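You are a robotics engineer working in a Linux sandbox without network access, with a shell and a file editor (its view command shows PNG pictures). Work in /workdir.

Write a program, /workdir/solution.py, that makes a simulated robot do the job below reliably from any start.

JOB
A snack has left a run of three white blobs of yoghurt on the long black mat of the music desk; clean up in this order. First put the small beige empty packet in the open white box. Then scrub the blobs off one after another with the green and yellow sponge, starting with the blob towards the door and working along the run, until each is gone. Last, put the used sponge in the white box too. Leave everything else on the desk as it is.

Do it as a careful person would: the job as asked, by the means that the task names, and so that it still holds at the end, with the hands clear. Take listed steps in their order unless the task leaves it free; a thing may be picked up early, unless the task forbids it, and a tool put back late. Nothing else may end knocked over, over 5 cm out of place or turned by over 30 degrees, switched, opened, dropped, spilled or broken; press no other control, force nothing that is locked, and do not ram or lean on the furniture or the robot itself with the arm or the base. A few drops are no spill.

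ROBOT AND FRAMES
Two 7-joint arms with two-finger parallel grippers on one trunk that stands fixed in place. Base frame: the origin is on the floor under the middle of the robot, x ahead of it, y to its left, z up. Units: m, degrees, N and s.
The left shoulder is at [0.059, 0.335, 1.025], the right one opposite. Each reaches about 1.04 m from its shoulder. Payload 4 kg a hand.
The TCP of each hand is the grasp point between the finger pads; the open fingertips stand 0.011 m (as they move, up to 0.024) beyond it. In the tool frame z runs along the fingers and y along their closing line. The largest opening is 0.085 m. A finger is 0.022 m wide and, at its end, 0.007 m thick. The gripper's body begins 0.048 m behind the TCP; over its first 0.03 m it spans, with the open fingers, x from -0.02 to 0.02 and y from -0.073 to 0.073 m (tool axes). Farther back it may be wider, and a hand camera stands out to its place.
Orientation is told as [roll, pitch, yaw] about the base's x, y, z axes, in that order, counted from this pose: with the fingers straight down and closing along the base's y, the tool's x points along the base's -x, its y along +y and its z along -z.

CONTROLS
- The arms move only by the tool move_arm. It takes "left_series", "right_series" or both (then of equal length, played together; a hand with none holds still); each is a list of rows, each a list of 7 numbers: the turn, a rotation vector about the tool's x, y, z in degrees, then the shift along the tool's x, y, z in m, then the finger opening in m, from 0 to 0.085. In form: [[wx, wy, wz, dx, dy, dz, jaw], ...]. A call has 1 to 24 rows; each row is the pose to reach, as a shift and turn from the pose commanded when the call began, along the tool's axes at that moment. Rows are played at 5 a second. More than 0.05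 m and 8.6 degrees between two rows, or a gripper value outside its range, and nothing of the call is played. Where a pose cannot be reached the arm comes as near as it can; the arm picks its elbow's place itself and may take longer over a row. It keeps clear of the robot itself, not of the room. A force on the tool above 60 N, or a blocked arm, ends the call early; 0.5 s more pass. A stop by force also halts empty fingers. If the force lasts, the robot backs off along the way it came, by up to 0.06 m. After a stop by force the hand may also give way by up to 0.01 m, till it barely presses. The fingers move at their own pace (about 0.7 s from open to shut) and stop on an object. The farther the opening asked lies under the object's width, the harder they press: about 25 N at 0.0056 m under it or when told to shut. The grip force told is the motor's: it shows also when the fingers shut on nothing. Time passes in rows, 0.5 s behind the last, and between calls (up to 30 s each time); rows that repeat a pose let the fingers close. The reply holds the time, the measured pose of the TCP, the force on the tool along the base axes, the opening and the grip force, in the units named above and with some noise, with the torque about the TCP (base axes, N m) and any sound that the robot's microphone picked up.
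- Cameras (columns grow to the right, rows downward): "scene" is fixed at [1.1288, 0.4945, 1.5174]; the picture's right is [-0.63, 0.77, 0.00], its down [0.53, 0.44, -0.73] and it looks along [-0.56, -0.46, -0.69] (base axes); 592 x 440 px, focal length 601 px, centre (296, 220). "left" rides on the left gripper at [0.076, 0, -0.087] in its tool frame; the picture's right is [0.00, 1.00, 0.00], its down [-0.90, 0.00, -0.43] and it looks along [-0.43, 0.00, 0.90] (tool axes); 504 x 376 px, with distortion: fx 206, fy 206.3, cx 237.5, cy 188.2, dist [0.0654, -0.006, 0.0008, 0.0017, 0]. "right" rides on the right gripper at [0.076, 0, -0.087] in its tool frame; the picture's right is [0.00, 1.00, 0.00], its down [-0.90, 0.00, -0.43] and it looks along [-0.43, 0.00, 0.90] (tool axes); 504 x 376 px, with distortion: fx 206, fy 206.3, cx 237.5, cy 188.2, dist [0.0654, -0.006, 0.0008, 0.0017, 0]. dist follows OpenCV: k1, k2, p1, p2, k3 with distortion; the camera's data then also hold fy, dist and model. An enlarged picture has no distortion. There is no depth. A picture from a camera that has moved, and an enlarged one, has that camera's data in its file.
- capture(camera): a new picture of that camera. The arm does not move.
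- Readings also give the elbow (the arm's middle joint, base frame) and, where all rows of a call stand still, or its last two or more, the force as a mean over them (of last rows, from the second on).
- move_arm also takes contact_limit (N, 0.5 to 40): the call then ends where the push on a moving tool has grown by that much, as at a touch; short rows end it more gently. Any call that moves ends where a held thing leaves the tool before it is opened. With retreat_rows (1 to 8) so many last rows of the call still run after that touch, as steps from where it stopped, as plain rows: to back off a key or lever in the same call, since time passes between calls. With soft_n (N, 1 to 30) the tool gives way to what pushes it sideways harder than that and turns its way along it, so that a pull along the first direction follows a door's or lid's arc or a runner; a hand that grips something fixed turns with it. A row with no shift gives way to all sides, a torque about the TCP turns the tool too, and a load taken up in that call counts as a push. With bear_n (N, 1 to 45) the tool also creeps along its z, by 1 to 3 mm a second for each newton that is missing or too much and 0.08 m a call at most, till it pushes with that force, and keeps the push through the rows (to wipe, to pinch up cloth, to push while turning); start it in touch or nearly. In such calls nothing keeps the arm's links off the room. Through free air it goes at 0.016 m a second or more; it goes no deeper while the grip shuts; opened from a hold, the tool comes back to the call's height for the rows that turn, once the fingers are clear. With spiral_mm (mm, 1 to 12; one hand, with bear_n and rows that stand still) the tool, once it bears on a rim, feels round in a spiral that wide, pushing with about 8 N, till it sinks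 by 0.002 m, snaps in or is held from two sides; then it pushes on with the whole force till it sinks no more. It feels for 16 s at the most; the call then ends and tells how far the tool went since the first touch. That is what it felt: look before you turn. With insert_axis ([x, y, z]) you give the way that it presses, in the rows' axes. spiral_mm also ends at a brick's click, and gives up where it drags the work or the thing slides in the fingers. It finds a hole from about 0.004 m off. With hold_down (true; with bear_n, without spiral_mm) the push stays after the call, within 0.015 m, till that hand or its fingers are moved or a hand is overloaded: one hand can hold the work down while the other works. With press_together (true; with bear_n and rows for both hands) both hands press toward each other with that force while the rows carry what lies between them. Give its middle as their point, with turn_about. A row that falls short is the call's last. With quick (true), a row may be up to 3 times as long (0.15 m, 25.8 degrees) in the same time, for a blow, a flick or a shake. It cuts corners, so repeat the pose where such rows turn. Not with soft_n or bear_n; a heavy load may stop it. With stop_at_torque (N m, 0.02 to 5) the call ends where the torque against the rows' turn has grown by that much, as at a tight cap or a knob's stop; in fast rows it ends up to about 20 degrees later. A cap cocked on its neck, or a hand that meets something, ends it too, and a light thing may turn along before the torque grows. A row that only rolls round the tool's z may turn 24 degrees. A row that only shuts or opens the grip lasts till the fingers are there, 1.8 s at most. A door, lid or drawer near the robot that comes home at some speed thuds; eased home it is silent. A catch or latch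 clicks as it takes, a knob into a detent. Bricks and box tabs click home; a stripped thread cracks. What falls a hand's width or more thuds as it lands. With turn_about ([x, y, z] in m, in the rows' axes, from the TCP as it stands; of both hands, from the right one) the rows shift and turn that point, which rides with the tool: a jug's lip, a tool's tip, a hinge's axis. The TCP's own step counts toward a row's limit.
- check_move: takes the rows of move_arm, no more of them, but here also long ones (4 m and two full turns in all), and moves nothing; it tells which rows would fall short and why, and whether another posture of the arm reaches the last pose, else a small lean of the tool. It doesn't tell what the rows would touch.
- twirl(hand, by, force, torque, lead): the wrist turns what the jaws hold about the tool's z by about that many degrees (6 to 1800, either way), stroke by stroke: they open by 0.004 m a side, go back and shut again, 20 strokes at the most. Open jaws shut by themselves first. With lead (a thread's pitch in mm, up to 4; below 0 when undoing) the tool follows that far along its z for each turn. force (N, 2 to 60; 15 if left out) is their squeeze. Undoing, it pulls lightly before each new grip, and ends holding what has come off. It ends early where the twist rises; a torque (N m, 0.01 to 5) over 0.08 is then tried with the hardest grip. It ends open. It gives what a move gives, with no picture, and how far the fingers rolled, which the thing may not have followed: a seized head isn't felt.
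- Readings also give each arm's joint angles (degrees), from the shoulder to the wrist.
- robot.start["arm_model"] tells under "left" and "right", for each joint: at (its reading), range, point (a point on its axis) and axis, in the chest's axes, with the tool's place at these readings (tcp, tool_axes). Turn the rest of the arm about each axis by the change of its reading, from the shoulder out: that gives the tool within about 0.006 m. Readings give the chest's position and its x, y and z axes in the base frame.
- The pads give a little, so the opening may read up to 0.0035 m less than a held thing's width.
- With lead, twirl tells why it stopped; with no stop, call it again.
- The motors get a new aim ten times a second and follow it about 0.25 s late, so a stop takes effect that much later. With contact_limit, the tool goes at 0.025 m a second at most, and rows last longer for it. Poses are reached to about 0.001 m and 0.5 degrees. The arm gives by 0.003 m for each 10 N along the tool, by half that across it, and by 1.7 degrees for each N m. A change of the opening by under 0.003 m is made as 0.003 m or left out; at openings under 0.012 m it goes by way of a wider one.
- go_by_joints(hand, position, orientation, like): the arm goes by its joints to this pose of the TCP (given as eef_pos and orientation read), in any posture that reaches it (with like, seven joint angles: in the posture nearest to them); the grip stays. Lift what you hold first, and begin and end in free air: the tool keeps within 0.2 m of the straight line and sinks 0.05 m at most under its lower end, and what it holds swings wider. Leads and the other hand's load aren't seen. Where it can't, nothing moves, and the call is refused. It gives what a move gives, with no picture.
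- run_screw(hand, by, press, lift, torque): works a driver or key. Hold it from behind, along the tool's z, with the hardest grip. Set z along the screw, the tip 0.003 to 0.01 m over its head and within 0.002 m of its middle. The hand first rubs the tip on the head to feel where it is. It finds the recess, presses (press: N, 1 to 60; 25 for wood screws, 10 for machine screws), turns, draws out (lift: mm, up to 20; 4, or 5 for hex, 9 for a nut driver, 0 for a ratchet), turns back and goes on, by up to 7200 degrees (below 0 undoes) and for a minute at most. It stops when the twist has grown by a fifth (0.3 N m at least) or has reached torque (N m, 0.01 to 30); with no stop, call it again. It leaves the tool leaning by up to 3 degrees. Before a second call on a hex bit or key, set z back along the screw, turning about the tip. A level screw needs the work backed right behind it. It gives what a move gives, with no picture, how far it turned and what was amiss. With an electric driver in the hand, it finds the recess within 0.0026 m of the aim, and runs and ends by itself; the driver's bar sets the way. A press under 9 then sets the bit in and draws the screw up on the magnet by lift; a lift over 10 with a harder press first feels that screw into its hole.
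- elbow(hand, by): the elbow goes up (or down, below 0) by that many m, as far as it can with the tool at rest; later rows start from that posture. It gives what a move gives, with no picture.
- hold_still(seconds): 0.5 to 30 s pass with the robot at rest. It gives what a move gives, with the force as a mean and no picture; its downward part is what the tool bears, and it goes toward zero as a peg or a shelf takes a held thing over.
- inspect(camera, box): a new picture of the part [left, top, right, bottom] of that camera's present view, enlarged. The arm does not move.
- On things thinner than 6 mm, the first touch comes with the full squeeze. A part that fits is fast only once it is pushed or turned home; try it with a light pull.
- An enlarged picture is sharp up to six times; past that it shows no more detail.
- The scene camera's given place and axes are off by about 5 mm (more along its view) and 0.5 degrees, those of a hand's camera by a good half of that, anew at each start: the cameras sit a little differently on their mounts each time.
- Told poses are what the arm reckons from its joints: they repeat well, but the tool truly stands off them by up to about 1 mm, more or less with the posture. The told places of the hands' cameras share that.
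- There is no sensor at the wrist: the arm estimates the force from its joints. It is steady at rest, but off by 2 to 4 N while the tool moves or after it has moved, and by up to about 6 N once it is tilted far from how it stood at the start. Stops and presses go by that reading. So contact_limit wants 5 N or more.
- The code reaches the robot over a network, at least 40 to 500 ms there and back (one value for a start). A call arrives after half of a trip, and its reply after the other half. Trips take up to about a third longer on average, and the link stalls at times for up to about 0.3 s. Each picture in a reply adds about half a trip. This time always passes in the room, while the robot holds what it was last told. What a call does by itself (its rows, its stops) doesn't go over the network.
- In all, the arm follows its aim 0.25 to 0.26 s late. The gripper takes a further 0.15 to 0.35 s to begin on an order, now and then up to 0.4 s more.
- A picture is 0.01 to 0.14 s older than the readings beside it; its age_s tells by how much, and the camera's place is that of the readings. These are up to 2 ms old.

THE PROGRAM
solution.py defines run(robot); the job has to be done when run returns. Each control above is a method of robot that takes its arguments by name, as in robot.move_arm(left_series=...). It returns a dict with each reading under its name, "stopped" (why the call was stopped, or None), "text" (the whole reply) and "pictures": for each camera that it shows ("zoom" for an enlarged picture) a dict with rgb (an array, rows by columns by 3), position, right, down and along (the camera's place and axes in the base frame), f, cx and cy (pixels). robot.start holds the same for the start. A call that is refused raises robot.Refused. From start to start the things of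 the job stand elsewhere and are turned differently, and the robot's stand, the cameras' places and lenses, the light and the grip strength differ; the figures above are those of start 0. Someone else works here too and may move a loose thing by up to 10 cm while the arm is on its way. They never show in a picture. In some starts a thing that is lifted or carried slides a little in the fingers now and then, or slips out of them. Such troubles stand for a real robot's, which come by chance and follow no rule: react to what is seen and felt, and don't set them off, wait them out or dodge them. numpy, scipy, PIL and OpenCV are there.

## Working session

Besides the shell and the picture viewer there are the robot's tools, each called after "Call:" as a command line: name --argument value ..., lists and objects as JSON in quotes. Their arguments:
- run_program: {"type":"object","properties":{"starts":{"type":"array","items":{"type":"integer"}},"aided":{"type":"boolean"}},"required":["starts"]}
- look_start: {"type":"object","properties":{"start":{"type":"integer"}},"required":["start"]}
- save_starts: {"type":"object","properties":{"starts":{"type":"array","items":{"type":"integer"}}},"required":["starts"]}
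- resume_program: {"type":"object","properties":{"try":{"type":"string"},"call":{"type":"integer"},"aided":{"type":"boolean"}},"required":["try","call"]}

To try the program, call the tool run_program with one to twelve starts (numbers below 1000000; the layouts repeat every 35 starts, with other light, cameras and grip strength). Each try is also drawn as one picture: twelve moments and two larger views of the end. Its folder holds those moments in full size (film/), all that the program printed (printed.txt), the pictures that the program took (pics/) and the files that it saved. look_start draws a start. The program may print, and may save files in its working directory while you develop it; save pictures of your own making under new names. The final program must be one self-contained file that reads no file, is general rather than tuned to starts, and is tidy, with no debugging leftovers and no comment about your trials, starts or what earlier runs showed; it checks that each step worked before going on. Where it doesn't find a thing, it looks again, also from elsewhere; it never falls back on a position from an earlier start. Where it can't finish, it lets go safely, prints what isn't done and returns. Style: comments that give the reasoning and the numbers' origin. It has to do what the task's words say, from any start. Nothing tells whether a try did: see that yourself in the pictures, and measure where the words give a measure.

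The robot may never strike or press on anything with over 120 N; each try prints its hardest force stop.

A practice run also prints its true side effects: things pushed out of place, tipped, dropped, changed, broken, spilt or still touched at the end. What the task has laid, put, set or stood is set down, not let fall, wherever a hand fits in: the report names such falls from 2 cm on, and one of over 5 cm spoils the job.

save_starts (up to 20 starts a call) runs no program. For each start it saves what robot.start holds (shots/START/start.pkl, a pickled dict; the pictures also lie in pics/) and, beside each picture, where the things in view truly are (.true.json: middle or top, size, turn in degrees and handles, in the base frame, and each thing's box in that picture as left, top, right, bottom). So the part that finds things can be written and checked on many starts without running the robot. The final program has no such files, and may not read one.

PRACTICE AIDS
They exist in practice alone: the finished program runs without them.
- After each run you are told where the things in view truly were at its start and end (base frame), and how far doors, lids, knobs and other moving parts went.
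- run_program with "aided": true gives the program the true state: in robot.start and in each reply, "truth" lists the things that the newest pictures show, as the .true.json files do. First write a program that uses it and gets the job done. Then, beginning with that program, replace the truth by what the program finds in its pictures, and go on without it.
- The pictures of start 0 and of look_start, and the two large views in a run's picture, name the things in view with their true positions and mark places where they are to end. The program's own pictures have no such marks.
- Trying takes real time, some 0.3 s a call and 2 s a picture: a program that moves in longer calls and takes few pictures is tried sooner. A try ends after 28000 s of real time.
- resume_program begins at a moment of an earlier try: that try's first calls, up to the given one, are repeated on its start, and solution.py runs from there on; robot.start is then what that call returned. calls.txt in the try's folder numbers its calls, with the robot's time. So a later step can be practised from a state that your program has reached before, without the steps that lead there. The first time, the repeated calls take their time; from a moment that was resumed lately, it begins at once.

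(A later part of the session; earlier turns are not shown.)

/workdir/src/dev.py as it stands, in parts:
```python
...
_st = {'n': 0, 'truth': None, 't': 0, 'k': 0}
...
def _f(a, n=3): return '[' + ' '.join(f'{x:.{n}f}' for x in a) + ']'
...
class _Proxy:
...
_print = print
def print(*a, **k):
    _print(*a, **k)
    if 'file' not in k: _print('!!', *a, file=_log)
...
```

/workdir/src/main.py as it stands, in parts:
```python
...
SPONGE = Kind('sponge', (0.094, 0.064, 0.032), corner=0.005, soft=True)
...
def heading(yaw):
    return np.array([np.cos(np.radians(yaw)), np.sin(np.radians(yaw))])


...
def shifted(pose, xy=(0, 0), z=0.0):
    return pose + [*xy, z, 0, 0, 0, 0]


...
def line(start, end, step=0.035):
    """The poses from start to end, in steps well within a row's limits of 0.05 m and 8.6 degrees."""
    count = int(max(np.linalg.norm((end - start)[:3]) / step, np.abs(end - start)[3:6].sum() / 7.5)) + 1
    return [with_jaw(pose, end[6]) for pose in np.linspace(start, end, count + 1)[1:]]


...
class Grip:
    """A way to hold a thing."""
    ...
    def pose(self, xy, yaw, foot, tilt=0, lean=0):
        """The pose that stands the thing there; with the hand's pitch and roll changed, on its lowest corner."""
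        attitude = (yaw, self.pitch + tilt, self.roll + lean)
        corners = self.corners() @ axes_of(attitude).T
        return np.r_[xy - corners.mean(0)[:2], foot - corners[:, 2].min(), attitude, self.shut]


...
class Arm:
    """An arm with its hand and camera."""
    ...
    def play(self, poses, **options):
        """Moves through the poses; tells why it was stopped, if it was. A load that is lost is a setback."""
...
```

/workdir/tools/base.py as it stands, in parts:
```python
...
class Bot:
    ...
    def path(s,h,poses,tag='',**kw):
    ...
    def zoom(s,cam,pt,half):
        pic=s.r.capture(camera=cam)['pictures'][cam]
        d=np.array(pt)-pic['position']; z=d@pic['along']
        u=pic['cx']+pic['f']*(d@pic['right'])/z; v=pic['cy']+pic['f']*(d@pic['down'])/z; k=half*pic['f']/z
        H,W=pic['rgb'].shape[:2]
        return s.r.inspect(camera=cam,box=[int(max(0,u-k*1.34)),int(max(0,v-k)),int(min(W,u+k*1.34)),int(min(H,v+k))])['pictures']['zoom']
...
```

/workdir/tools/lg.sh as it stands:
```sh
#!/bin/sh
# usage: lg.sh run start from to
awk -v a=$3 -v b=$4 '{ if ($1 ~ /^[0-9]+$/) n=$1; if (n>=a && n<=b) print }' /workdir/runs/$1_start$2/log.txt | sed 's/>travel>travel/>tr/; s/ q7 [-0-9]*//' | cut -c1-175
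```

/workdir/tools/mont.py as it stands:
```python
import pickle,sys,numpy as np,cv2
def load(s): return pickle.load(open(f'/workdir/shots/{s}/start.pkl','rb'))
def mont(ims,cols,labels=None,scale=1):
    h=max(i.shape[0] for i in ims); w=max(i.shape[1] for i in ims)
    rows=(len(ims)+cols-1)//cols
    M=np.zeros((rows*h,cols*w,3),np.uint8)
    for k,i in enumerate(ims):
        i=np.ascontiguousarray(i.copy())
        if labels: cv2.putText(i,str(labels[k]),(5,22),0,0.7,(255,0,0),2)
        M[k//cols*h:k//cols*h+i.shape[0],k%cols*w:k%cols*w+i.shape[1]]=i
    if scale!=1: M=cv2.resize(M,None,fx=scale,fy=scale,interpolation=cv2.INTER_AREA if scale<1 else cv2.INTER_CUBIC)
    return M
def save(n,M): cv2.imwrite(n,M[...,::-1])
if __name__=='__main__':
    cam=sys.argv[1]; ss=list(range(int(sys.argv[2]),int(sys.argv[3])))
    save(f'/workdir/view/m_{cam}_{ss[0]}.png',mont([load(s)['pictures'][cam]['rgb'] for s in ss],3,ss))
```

View /workdir/view/a.png

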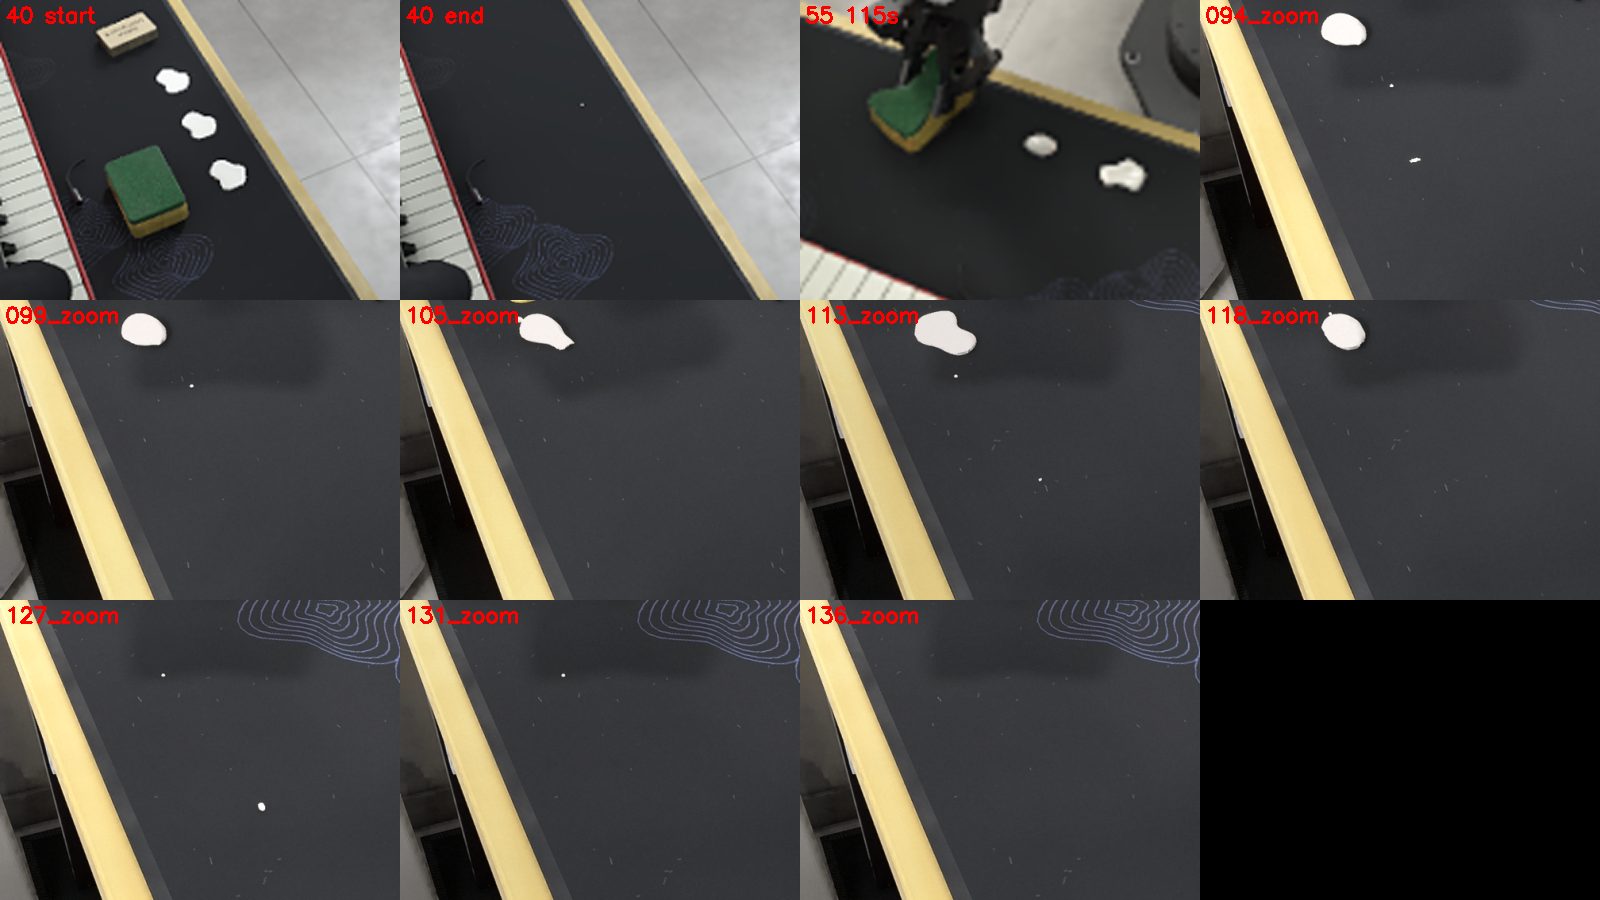

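```bash
cd /workdir && cat tools/offline.py | head -40; cat runs/027_start40/pics/094_zoom.json | head -c 900; echo; ls runs/027_start40/pics | grep png | tr '\n' ' '
```

```text
import sys,pickle,time,types
sys.path.insert(0,'/workdir/tools'); sys.path.insert(0,'/workdir/src')
from main import *
import mont
S=[0,2,5,9,11,14,15,16,18,23,25,30]
class FakeRobot:
    def __init__(s): s.start=mont.load(0)
def tool_of(data):
    cam=np.array([data['right'],data['down'],data['along']])
    C=np.array([[0,1,0],[-.9,0,-.43],[-.43,0,.9]]); C/=np.linalg.norm(C,axis=1,keepdims=True)
    R=cam.T@C; return R,data['position']-R@[.076,0,-.087]
def pic(arm,data,jaw=.085):
    R,p=tool_of(data); return Picture(arm,data,hand_parts(jaw)@R.T+p)
def show(v):
    im=np.zeros(v.seen.shape+(3,),np.uint8); im[v.seen]=90; im[v.bare]=20
    im[v.white]=255; im[v.beige]=(230,170,120); im[v.spongy]=(0,200,0); im[v.red]=(255,0,0); im[~v.seen]=(0,0,120)
    return im
NAME={PACKET:'empty packet',SPONGE:'sponge',BOX:'storage box'}
if __name__=='__main__':
  r=FakeRobot(); rows=[]
  for s in S:
    o=pickle.load(open(f'/workdir/runs/009_start{s}/out.pkl','rb')); T=o['truth']
    d=np.array(T['desk mat']['centre'][:2])-[.744,-.006]
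    L,Rr=Arm(r,'left'),Arm(r,'right')
    P={k:pic(L if k[0]=='l' else Rr,o[k]) for k in o if k!='truth'}
    door=P['door'].door(); desk=Desk(); t=time.time()
    sv=[P['lsurvey'],P['rsurvey']]; ok=desk.survey(sv); calibrate(sv,desk); z1=desk.z; desk.survey(sv)
    calibrate(sv+[P['rnear'],P['lnear'],P['lside']],desk); ok2=desk.survey(sv)
    print(s,ok,ok2,'door %.0f'%np.degrees(np.arctan2(door[1],door[0])),'z',round(z1,4),desk.z,'bounds',(desk.bounds-d).round(3).ravel(),'kb',(np.polyval(desk.keyboard,d[1]+np.array([-.3,0,.3]))-d[0]).round(3),'blobs',((np.array(sorted(desk.blobs,key=lambda b:b[1]))-d-[[.67,-.16],[.67,-.07],[.67,.02]])*1000).round(1).ravel(),'t %.1f'%(time.time()-t))
    for k,p in P.items():
        if k=='door': continue
        v=desk.view(p)
        for kind in NAME:
            t=time.time(); b=v.find(kind); t=time.time()-t
            tr=T[NAME[kind]]; tb=Block(np.array(tr['centre'][:2]),tr.get('yaw',90),kind.size,.753,kind.corner)
            sh=v.shadow(tb); vis=(sh&v.seen).sum()/max(1,sh.sum())
            rows.append((s,k,kind.name,b and b.off(tb),b and (b.size,b.foot)==(kind.size,.753),vis,v.rules_out(tb),t))
  for name in('packet','sponge','box'):
    for k in P:
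        R=[x for x in rows if x[1:3]==(k,name)]
{"position": [0.6262, -0.3707, 0.9556], "right": [0.94, -0.3412, 0.0041], "down": [-0.294, -0.8159, -0.4979], "along": [0.1732, 0.4668, -0.8672], "f": 782.0, "cx": 257.9, "cy": 517.7, "age_s": 0.016}
000_left.png 000_right.png 000_scene.png 002_right.png 008_left.png 010_right.png 014_right.png 018_left.png 021_left.png 025_right.png 029_right.png 034_right.png 040_right.png 045_left.png 048_left.png 057_right.png 061_left.png 064_left.png 069_left.png 077_left.png 080_left.png 083_left.png 087_left.png 089_right.png 094_zoom.png 099_zoom.png 105_zoom.png 106_left.png 108_right.png 113_zoom.png 118_zoom.png 119_left.png 121_right.png 127_zoom.png 131_zoom.png 136_zoom.png 140_left.png 142_left.png 149_left.png 152_left.png 
```

```bash
cd /workdir && cat > tools/flat.py <<'E'
import sys,glob,json,re,cv2,numpy as np; sys.path.insert(0,'/workdir/tools'); import mont
def flat(f,x0,y0,w,h,s=1.5):
    d=json.load(open(f[:-3]+'json')); im=cv2.imread(f)[...,::-1]
    K=np.array([[d['f'],0,d['cx']-.5],[0,d.get('fy',d['f']),d['cy']-.5],[0,0,1]])
    if 'dist' in d: im=cv2.undistort(im,K,np.array(d['dist'],float))
    ax=np.array([d['right'],d['down'],d['along']]); c=.001/s
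    P=np.column_stack([(0,c,0),(-c,0,0),np.r_[x0+h,y0,.753]-d['position']])
    return cv2.warpPerspective(np.ascontiguousarray(im),K@ax@P,(int(w/c),int(h/c)),flags=cv2.INTER_LINEAR|cv2.WARP_INVERSE_MAP)
def blobs(r):
    l=[x for x in open(r+'/log.txt') if x.startswith('   survey')][0]
    return np.array([[float(v) for v in m.split()] for m in re.findall(r"'\[([-0-9. ]+)\]'",l)[:3]])
def area(im,s=1.5):
    g=im.min(2).astype(float); return (g>np.median(g)*.5+g.max()*.5).sum()/s/s if g.max()>2*np.median(g) else 0
if __name__=='__main__':
    ims=[];lab=[]
    for r in sorted(glob.glob(f'/workdir/runs/{sys.argv[1]}*')):
        b=blobs(r); z=sorted(glob.glob(r+'/pics/*zoom.png')); log=open(r+'/log.txt').read()
        res=[int(x) for x in re.findall(r'residue (\d+)',log)]
        sv=sorted(glob.glob(r+'/pics/*_left.png'))[1]
        out=[f'{area(flat(sv,x-.04,y-.04,.08,.08)):.0f}' for x,y in b]+['|']; k=0
        row=[flat(sv,b[0,0]-.045,b[0,1]-.06,.3,.1,1)]
        for f,n in zip(z,res):
            if k<2:
                out.append(f'{area(flat(f,b[k+1,0]-.04,b[k+1,1]-.04,.08,.08)):.0f}'); row.append(flat(f,b[0,0]-.045,b[0,1]-.06,.3,.1,1))
            if n==0: k+=1; out.append('|')
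        print(r[-7:],' '.join(out))
        row=(row+[np.zeros_like(row[0])]*5)[:5]; ims+=row; lab+=[r.split('start')[1],'','','','']
    mont.save('/workdir/view/a.png',mont.mont(ims,5,lab))
E
python3 tools/flat.py 027
```

```text
start35 1398 1368 1370 | 719 | 918 915 918 830 | |
start37 1349 1359 1353 | 663 | 1048 1044 | |
start38 1353 1348 1352 | 926 | 1137 1138 | |
start40 1403 1412 1418 | 680 676 728 | 1062 686 | |
start42 1347 1357 1356 | 645 773 | 1093 | |
start45 1383 1373 1378 | 956 957 | 1168 1170 | |
start50 1321 1319 1308 | 904 | 1140 732 | |
start55 1284 1292 1299 | 714 728 | 1181 1052 | |
start64 1298 1312 1322 | 731 | 1083 1090 755 | |
start66 1322 1330 1341 | 897 | 1096 1096 | |
start67 1298 1320 1329 | 663 | 1146 1140 | |
start68 1301 1315 1303 | 737 740 | 1124 | |
```

View /workdir/view/a.png

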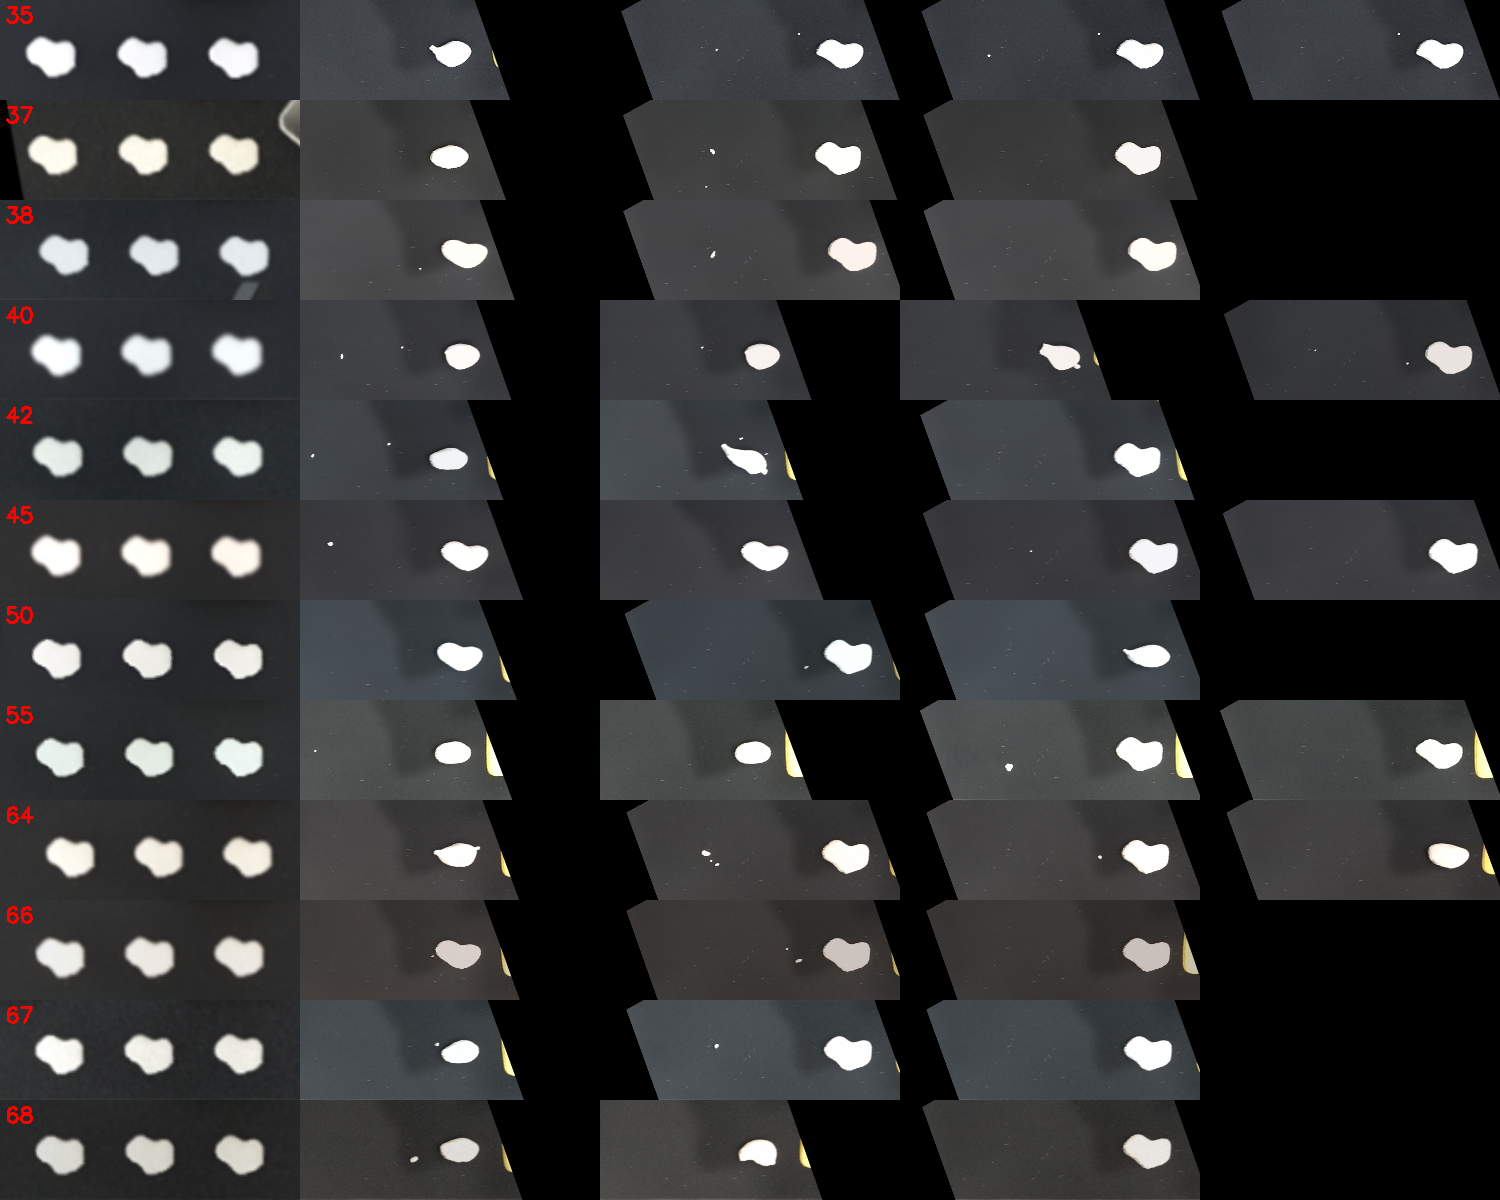

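```bash
cd /workdir && python3 - <<'E'
import sys; sys.path.insert(0,'tools')
from flat import *
ims=[];lab=[]
for s in (37,40,42,45,55,67):
    r=f'runs/027_start{s}'; b=blobs(r); allp=sorted(glob.glob(r+'/pics/*.png')); i=[k for k,f in enumerate(allp) if 'zoom' in f][0]
    for f in allp[i-1:i+1]:
        ims.append(flat(f,b[0,0]-.06,b[0,1]-.06,.25,.13,1.5)); lab.append(f'{s} {f[-12:-4]}')
mont.save('view/a.png',mont.mont(ims,4,lab))
E
tools/lg.sh 027 37 56 70; tools/lg.sh 027 55 36 46
```

```text
56 t110.0  scrub>watch>tr r13 [0.6353 -0.4444 0.8433] ypr[-110 55 -0] w85.2 g0.1 F[0.6 -0.2 0.0]  
58 t112.8  scrub>rub>tr l9 [0.7152 -0.2064 0.8560] ypr[150 35 -11] w41.2 g4.5 F[-1.0 -2.0 2.8]  
59 t114.1 hold_still scrub>rub>tr   
60 t119.5  scrub>rub l24 [0.7104 -0.1972 0.7884] ypr[150 36 -11] w41.6 g6.0 F[2.8 -4.4 3.6]  
61 t121.5  scrub>rub>tr l6 [0.7217 -0.1783 0.8567] ypr[150 35 -12] w41.2 g5.2 F[-1.3 -1.6 1.8]  
62   residue 0 
63   look14 l 
64 t123.0  scrub>watch>tr r3 [0.6354 -0.3543 0.8429] ypr[-110 55 -0] w85.2 g0.1 F[0.5 -2.6 0.0]  
66 t124.2  scrub>rub>tr l2 [0.7139 -0.1185 0.8573] ypr[160 35 -11] w41.2 g4.4 F[-2.8 -1.9 0.0]  
67 t129.7  scrub>rub l24 [0.7101 -0.1088 0.7883] ypr[160 36 -11] w41.6 g5.5 F[2.0 -4.9 3.9]  
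68 t132.2  scrub>rub>tr l6 [0.7209 -0.0890 0.8553] ypr[160 35 -12] w41.2 g5.2 F[-0.6 -0.9 -0.1]  
69   residue 25 [4 -36]
70 t134.3  scrub>rub>tr l2 [0.7212 -0.1540 0.8564] ypr[160 35 -12] w41.2 g4.8 F[-0.5 0.0 0.5]  
37 t87.4  scrub>pick>close l2 [0.7646 0.0661 0.7895] ypr[90 30 -0] w41.0 g6.7 F[1.5 0.4 3.4]  
38 t89.4  scrub>pick>tr l6 [0.7632 0.0651 0.8556] ypr[90 30 -0] w40.3 g5.0 F[1.0 -0.1 -0.9]  
39   look10 l 
40 t94.2  scrub>watch>tr r13 [0.5828 -0.3451 0.8429] ypr[-110 55 -0] w85.1 g0.1 F[-3.2 -1.7 -2.3]  
42 t98.5  scrub>rub>tr l10 [0.6647 -0.1075 0.8550] ypr[160 30 -0] w40.3 g5.0 F[-0.8 0.6 -1.0]  
43 t104.2  scrub>rub l24 [0.6624 -0.0990 0.7879] ypr[160 31 0] w41.0 g6.1 F[4.0 -3.9 5.7]  
44 t106.2  scrub>rub>tr l6 [0.6692 -0.0806 0.8552] ypr[160 30 -0] w40.3 g5.4 F[-0.8 -0.2 -1.3]  
45   residue 2 [1 -44]
46 t109.0  scrub>rub>tr l3 [0.6654 -0.1526 0.8558] ypr[160 30 -0] w40.3 g4.6 F[0.7 -0.7 -0.5]  
```

View /workdir/view/a.png

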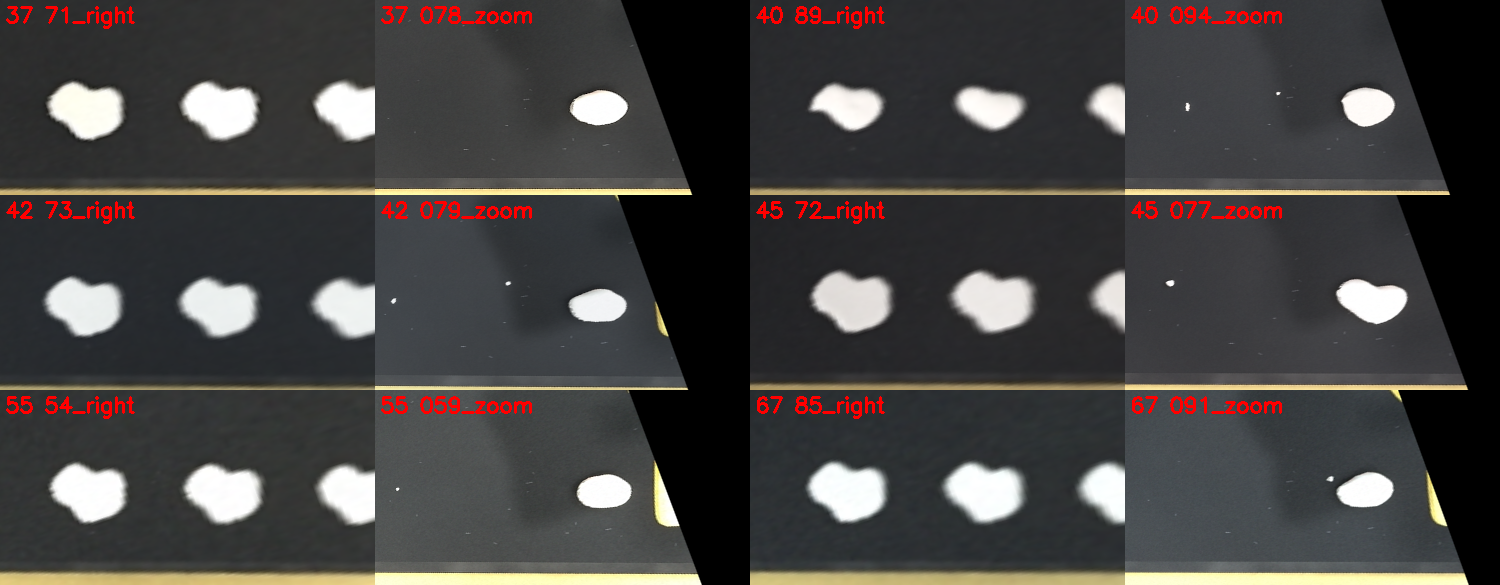

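```bash
cd /workdir && cat > src/exp3.py <<'E'

def run(robot):
    robot = _Proxy(robot)
    L = Arm(robot, 'left')
    L.aim[6] = 0.04; L.aim[3:6] = 160, 30, 0
    g = Grip(SPONGE, SPONGE.size, 30, 0, 0, 0.045)
    mid = g.pose(np.array([0.669, -0.111]), 160, 0.753)
    def show(tag):
        robot.capture(camera='left')
        s = _st['truth'].get('sponge')
        _print(tag, _f(L.pose[:3], 4), 'sponge', _f(s['centre'], 3), s['corners'])
    show('start')
    L.play(line(L.aim, shifted(mid, z=0.010), 0.02)); show('above')
    L.play([shifted(mid, z=-0.003)] * 2); show('down')
    for a in (270, 0, 60, 120, 180, 270):
        L.play([shifted(mid, 0.014 * heading(a), -0.003)] * 2); show(a)
    L.play(line(L.aim, shifted(mid, z=0.06), 0.02)); show('up')
E
cat src/main.py src/dev.py src/exp3.py > solution.py
```

```text
(no output)
```

Call:
resume_program --try "027_start55" --call 42 --aided true

```text
start 55: the program ran to its end; ended at 118 s after 19 calls; force stops 0; side effects: sponge is still touched; picture: runs/028_start55/film.png
truly, at the start (base frame, m): empty packet middle [0.65, -0.256, 0.761], turned 177.0 degrees; storage box middle [0.7, 0.408, 0.778], turned 90.0 degrees; sponge middle [0.765, 0.06, 0.769]; desk mat middle [0.744, 0.044, 0.751], turned -90.0 degrees; short adapter cable middle [0.826, -0.002, 0.757], turned -90.0 degrees; phone middle [0.741, -0.444, 0.755], turned -92.0 degrees
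truly, at the end (base frame, m): empty packet middle [0.7, 0.375, 0.765], turned 174.0 degrees; storage box middle [0.7, 0.408, 0.778], turned 90.0 degrees; sponge middle [0.671, -0.113, 0.82]; desk mat middle [0.744, 0.044, 0.751], turned -90.0 degrees; phone middle [0.741, -0.444, 0.755], turned -92.0 degrees; short adapter cable middle [0.826, -0.002, 0.757], turned -90.0 degrees; high c piano key middle [0.917, -0.1, 0.794], turned to -0.0 degrees (shut 0.0, open 3.0); high d piano key middle [0.917, -0.126, 0.794], turned to -0.0 degrees (shut 0.0, open 3.0); medium b piano key middle [0.917, -0.081, 0.793], turned to -0.0 degrees (shut 0.0, open 3.0); high e piano key middle [0.917, -0.151, 0.794], turned to -0.0 degrees (shut 0.0, open 3.0); high f piano key middle [0.915, -0.17, 0.794], turned to -0.0 degrees (shut 0.0, open 3.0); medium a piano key middle [0.917, -0.056, 0.793], turned to -0.0 degrees (shut 0.0, open 3.0); high g piano key middle [0.915, -0.195, 0.794], turned to -0.0 degrees (shut 0.0, open 3.0); medium g piano key middle [0.917, -0.032, 0.793], turned to -0.0 degrees (shut 0.0, open 3.0); guitar pick middle [0.838, -0.385, 0.753], turned -60.0 degrees; high a piano key middle [0.914, -0.22, 0.794], turned to -0.0 degrees (shut 0.0, open 3.0)
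truly, parts that move: high a piano key turns from 0 (shut) to 3 (open) degrees: -0 at the start, -0 to -0 on the way, -0 at the end; high b piano key turns from 0 (shut) to 3 (open) degrees: -0 at the start, -0 to -0 on the way, -0 at the end; high g piano key turns from 0 (shut) to 3 (open) degrees: -0 at the start, -0 to -0 on the way, -0 at the end; highest c piano key turns from 0 (shut) to 3 (open) degrees: -0 at the start, -0 to -0 on the way, -0 at the end; high f piano key turns from 0 (shut) to 3 (open) degrees: -0 at the start, -0 to -0 on the way, -0 at the end; highest d piano key turns from 0 (shut) to 3 (open) degrees: -0 at the start, -0 to -0 on the way, -0 at the end; high e piano key turns from 0 (shut) to 3 (open) degrees: -0 at the start, -0 to -0 on the way, -0 at the end; highest e piano key turns from 0 (shut) to 3 (open) degrees: -0 at the start, -0 to -0 on the way, -0 at the end
start [0.6647 -0.1078 0.8547] sponge [0.672 -0.110 0.829] [[0.723, -0.095, 0.818], [0.642, -0.066, 0.817], [0.62, -0.126, 0.817], [0.702, -0.155, 0.818]]
above [0.6643 -0.1085 0.7948] sponge [0.671 -0.112 0.770] [[0.723, -0.097, 0.759], [0.641, -0.067, 0.758], [0.62, -0.127, 0.758], [0.701, -0.156, 0.759]]
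down [0.6653 -0.1099 0.7877] sponge [0.672 -0.112 0.769] [[0.724, -0.098, 0.757], [0.641, -0.068, 0.757], [0.62, -0.126, 0.757], [0.703, -0.156, 0.756]]
270 [0.6666 -0.1190 0.7865] sponge [0.672 -0.117 0.769] [[0.724, -0.1, 0.758], [0.643, -0.073, 0.76], [0.62, -0.13, 0.756], [0.705, -0.16, 0.779]]
0 [0.6753 -0.1119 0.7863] sponge [0.678 -0.114 0.769] [[0.73, -0.102, 0.779], [0.647, -0.07, 0.757], [0.626, -0.129, 0.76], [0.709, -0.158, 0.781]]
60 [0.6710 -0.1035 0.7882] sponge [0.677 -0.110 0.769] [[0.729, -0.096, 0.781], [0.646, -0.066, 0.779], [0.625, -0.126, 0.759], [0.706, -0.156, 0.76]]
120 [0.6607 -0.1002 0.7885] sponge [0.671 -0.106 0.769] [[0.723, -0.091, 0.759], [0.639, -0.063, 0.777], [0.62, -0.121, 0.77], [0.701, -0.15, 0.761]]
180 [0.6558 -0.1083 0.7880] sponge [0.667 -0.110 0.769] [[0.718, -0.095, 0.762], [0.638, -0.066, 0.771], [0.615, -0.122, 0.778], [0.698, -0.154, 0.757]]
270 [0.6654 -0.1193 0.7864] sponge [0.671 -0.117 0.769] [[0.722, -0.101, 0.758], [0.642, -0.073, 0.76], [0.619, -0.131, 0.756], [0.702, -0.16, 0.778]]
up [0.6640 -0.1103 0.8456] sponge [0.671 -0.113 0.820] [[0.722, -0.098, 0.809], [0.641, -0.069, 0.807], [0.619, -0.128, 0.808], [0.7, -0.158, 0.809]]
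```

```bash
cd /workdir && python3 - <<'E'
import sys; sys.path.insert(0,'tools')
from flat import *
r=sorted(glob.glob('runs/028_*'))[0]
f=sorted(glob.glob(r+'/pics/*_left.png'))[-10:]
mont.save('view/a.png',mont.mont([flat(x,.669-.08,-.111-.06,.21,.16,1.5) for x in f],5,[x[-12:-9] for x in f]))
E
```

```text
(no output)
```

View /workdir/view/a.png

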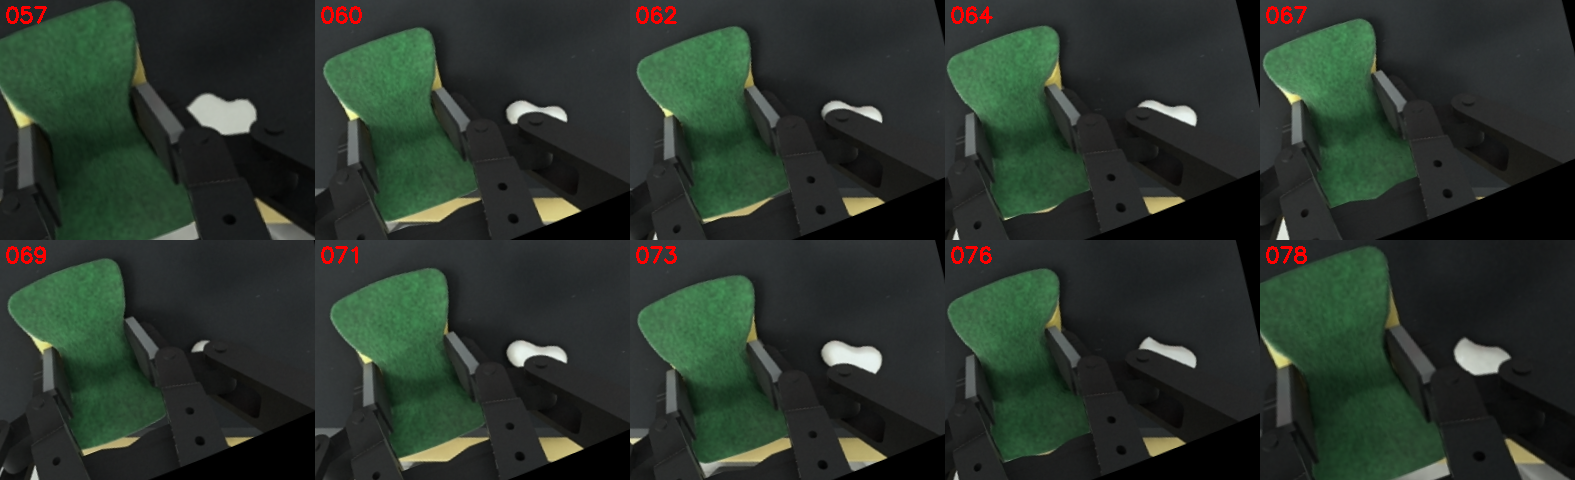

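```bash
cd /workdir && python3 - <<'E'
import sys; sys.path.insert(0,'tools')
from flat import *
r='runs/027_start40'; b=blobs(r)
names='099_zoom 105_zoom 106_left 108_right 113_zoom 118_zoom 119_left 121_right 127_zoom 140_left'.split()
ims=[flat(f'{r}/pics/{n}.png',b[0,0]-.05,b[0,1]-.03,.16,.11,2) for n in names]
fs=sorted(glob.glob(r+'/film/*.png'))[-5:]
ims+=[cv2.resize(cv2.imread(x)[170:240,190:292,::-1],(320,220),interpolation=cv2.INTER_CUBIC) for x in fs]
mont.save('view/a.png',mont.mont(ims,5,names+[x[-11:-4] for x in fs]))
E
```

```text
(no output)
```

View /workdir/view/a.png

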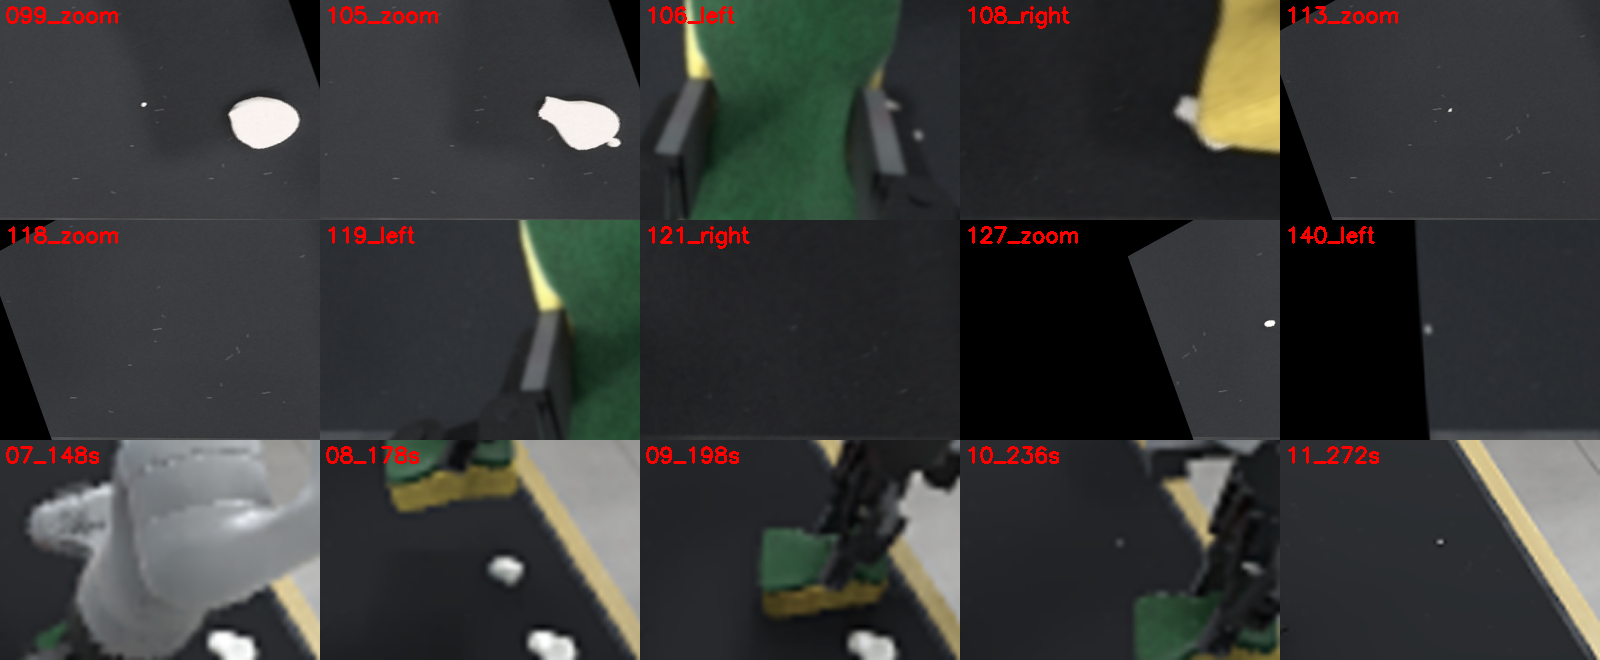

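```bash
cd /workdir && for s in 64 67 40 37 38; do echo "== $s"; grep -B5 -A4 'Trying' runs/027_start$s/log.txt | sed 's/>travel>travel/>tr/; s/ q7 [-0-9]*//; s/ F\[[^]]*\]//' | cut -c1-150; done
```

```text
== 64
19   look6 r packet [0.723 -0.281] y52 h16 f0
20 t53.9  stow>pick>tr r1 [0.7199 -0.2843 0.8431] ypr[-128 15 -0] w64.4 g0.1  
21 t57.3  stow>pick>lower r4 [0.7198 -0.2841 0.7804] ypr[-128 15 -0] w64.4 g0.0  
23 t59.7  stow>pick>close r2 [0.7199 -0.2841 0.7808] ypr[-128 15 -0] w39.1 g0.1  
24 t61.6  stow>pick>close>release r2 [0.7199 -0.2841 0.7808] ypr[-128 15 -0] w64.4 g0.1  
!! Trying again: the right hand got no proper hold on the packet.
25 t65.4  stow>locate>look_down>tr r14 [0.6729 -0.2301 0.9133] ypr[-180 28 0] w85.1 g0.1  
26   look7 r sponge [0.764 0.007] y87 h32 f0
27 t67.9  stow>locate>look_down>tr r4 [0.6727 -0.3413 0.9131] ypr[-180 28 0] w85.1 g0.0  
28   look8 r packet [0.662 -0.347] y50 h16 f0
== 67
19   look6 r packet [0.753 -0.203] y89 h16 f0
20 t53.2  stow>pick>tr r1 [0.7521 -0.2078 0.8429] ypr[-91 15 -0] w64.3 g0.1  
21 t56.6  stow>pick>lower r4 [0.7522 -0.2080 0.7809] ypr[-91 15 -0] w64.3 g0.0  
23 t59.0  stow>pick>close r2 [0.7522 -0.2081 0.7809] ypr[-91 15 -0] w43.2 g11.4  
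24 t61.0  stow>pick>tr r6 [0.7521 -0.2078 0.8507] ypr[-91 15 -0] w40.0 g0.1 STOP stopped in row 6 (right hand): the held thing left the tool; the comm
!! Trying again: the packet slipped out of the right hand.
25 t64.8  stow>locate>look_down>tr r14 [0.6746 -0.2310 0.9140] ypr[-180 28 -0] w85.2 g0.0  
26   look7 r packet [0.753 -0.204] y89 h16 f0
27 t70.1  stow>pick>tr r14 [0.7533 -0.2091 0.8443] ypr[-91 15 -0] w64.3 g0.1  
28   look8 r packet [0.753 -0.204] y88 h16 f0
== 40
35 t84.6  stow>pick>tr l1 [0.7262 -0.2114 0.8434] ypr[141 30 0] w64.3 g0.1  
36 t87.9  stow>pick>lower l4 [0.7260 -0.2113 0.7807] ypr[141 30 0] w64.3 g0.0  
38 t90.8  stow>pick>close l2 [0.7259 -0.2117 0.7813] ypr[141 30 0] w43.2 g10.8  
39 t92.8  stow>pick>tr l6 [0.7263 -0.2109 0.8506] ypr[141 30 0] w43.2 g10.7  
40 t94.6  stow>put>tr l17 [0.7378 -0.0606 0.8520] ypr[165 29 3] w40.0 g0.1 STOP stopped in row 5 (left hand): the held thing left the tool; the comman
!! Trying again: the packet slipped out of the left hand.
41 t98.7  stow>locate>look_down>park>tr l16 [0.5209 0.4205 1.0033] ypr[180 35 -0] w85.2 g0.2  
42 t101.9  stow>locate>look_down>tr r12 [0.7245 -0.0694 0.9134] ypr[180 28 0] w85.2 g0.2  
43   look10 r packet [0.738 -0.134] y152 h16 f0; sponge [0.814 0.058] y90 h32 f0
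44 t106.0  stow>pick>park>tr r12 [0.5197 -0.4198 1.0035] ypr[-180 35 -0] w85.2 g0.2  
== 37
25 t56.2  stow>pick>tr r6 [0.7074 -0.3195 0.8509] ypr[-108 15 0] w43.6 g10.3  
26 t59.7  stow>lay_down>put>tr r14 [0.7999 -0.1486 0.8500] ypr[147 15 0] w43.6 g10.0  
27   look7 r 
28 t61.0  stow>lay_down>put>tr r1 [0.7998 -0.1489 0.8508] ypr[147 15 0] w43.6 g10.5  
29 t63.6  stow>lay_down>put>lower r4 [0.7995 -0.1488 0.8007] ypr[147 15 0] w40.0 g0.2 STOP stopped in row 3 (right hand): the held thing left the tool
!! Trying again: the packet slipped out of the right hand.
30 t66.6  stow>locate>look_down>tr r11 [0.7236 -0.1665 0.9135] ypr[180 28 -0] w85.2 g0.1  
31   look8 r packet [0.803 -0.151] y147 h16 f0
32 t69.8  stow>pick>park>tr r10 [0.5198 -0.4202 1.0034] ypr[-180 35 0] w85.2 g0.1  
33 t74.2  stow>pick>tr l19 [0.7944 -0.1441 0.8417] ypr[147 35 -0] w64.4 g0.1  
== 38
18   look6 l packet [0.746 -0.124] y54 h16 f0
19 t44.3  stow>pick>tr l1 [0.7419 -0.1199 0.8368] ypr[143 25 -0] w85.1 g0.1  
20 t47.3  stow>pick>lower l4 [0.7424 -0.1201 0.7768] ypr[143 25 -0] w85.1 g0.0  
22 t48.9  stow>pick>close l2 [0.7423 -0.1202 0.7767] ypr[143 25 -0] w65.1 g0.1  
23 t50.5  stow>pick>close>release l2 [0.7423 -0.1202 0.7768] ypr[143 25 -0] w85.1 g0.1  
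!! Trying again: the left hand got no proper hold on the packet.
24 t55.8  stow>locate>look_down>park>tr l23 [0.5198 0.4200 1.0036] ypr[180 35 0] w85.1 g0.0  
25 t58.7  stow>locate>look_down>tr r11 [0.6256 -0.0699 0.9122] ypr[180 28 0] w85.1 g0.2  
26   look7 r packet [0.668 -0.075] y50 h16 f0
27 t61.8  stow>pick>tr r9 [0.6650 -0.0787 0.8430] ypr[-130 15 0] w64.4 g0.0  
--
33 t69.9  stow>pick>tr r6 [0.6662 -0.0774 0.8504] ypr[-131 15 0] w43.0 g13.6  
34 t72.9  stow>lay_down>put>tr r11 [0.7003 -0.0546 0.8507] ypr[149 15 0] w43.0 g13.4  
35   look9 r 
36 t74.1  stow>lay_down>put>tr r1 [0.7007 -0.0553 0.8502] ypr[148 15 0] w43.0 g13.8  
37 t76.9  stow>lay_down>put>lower r4 [0.6997 -0.0557 0.7942] ypr[149 15 0] w39.9 g0.1 STOP stopped in row 4 (right hand): the held thing left the tool
!! Trying again: the packet slipped out of the right hand.
38 t79.5  stow>locate>look_down>tr r10 [0.6243 -0.0697 0.9126] ypr[-180 28 0] w84.7 g0.1  
39   look10 r packet [0.705 -0.059] y149 h16 f0
40 t82.9  stow>pick>park>tr r11 [0.5201 -0.4195 1.0035] ypr[-180 35 0] w84.7 g0.0  
41 t86.8  stow>pick>tr l16 [0.6998 -0.0577 0.8435] ypr[149 15 -0] w64.4 g0.1  
```

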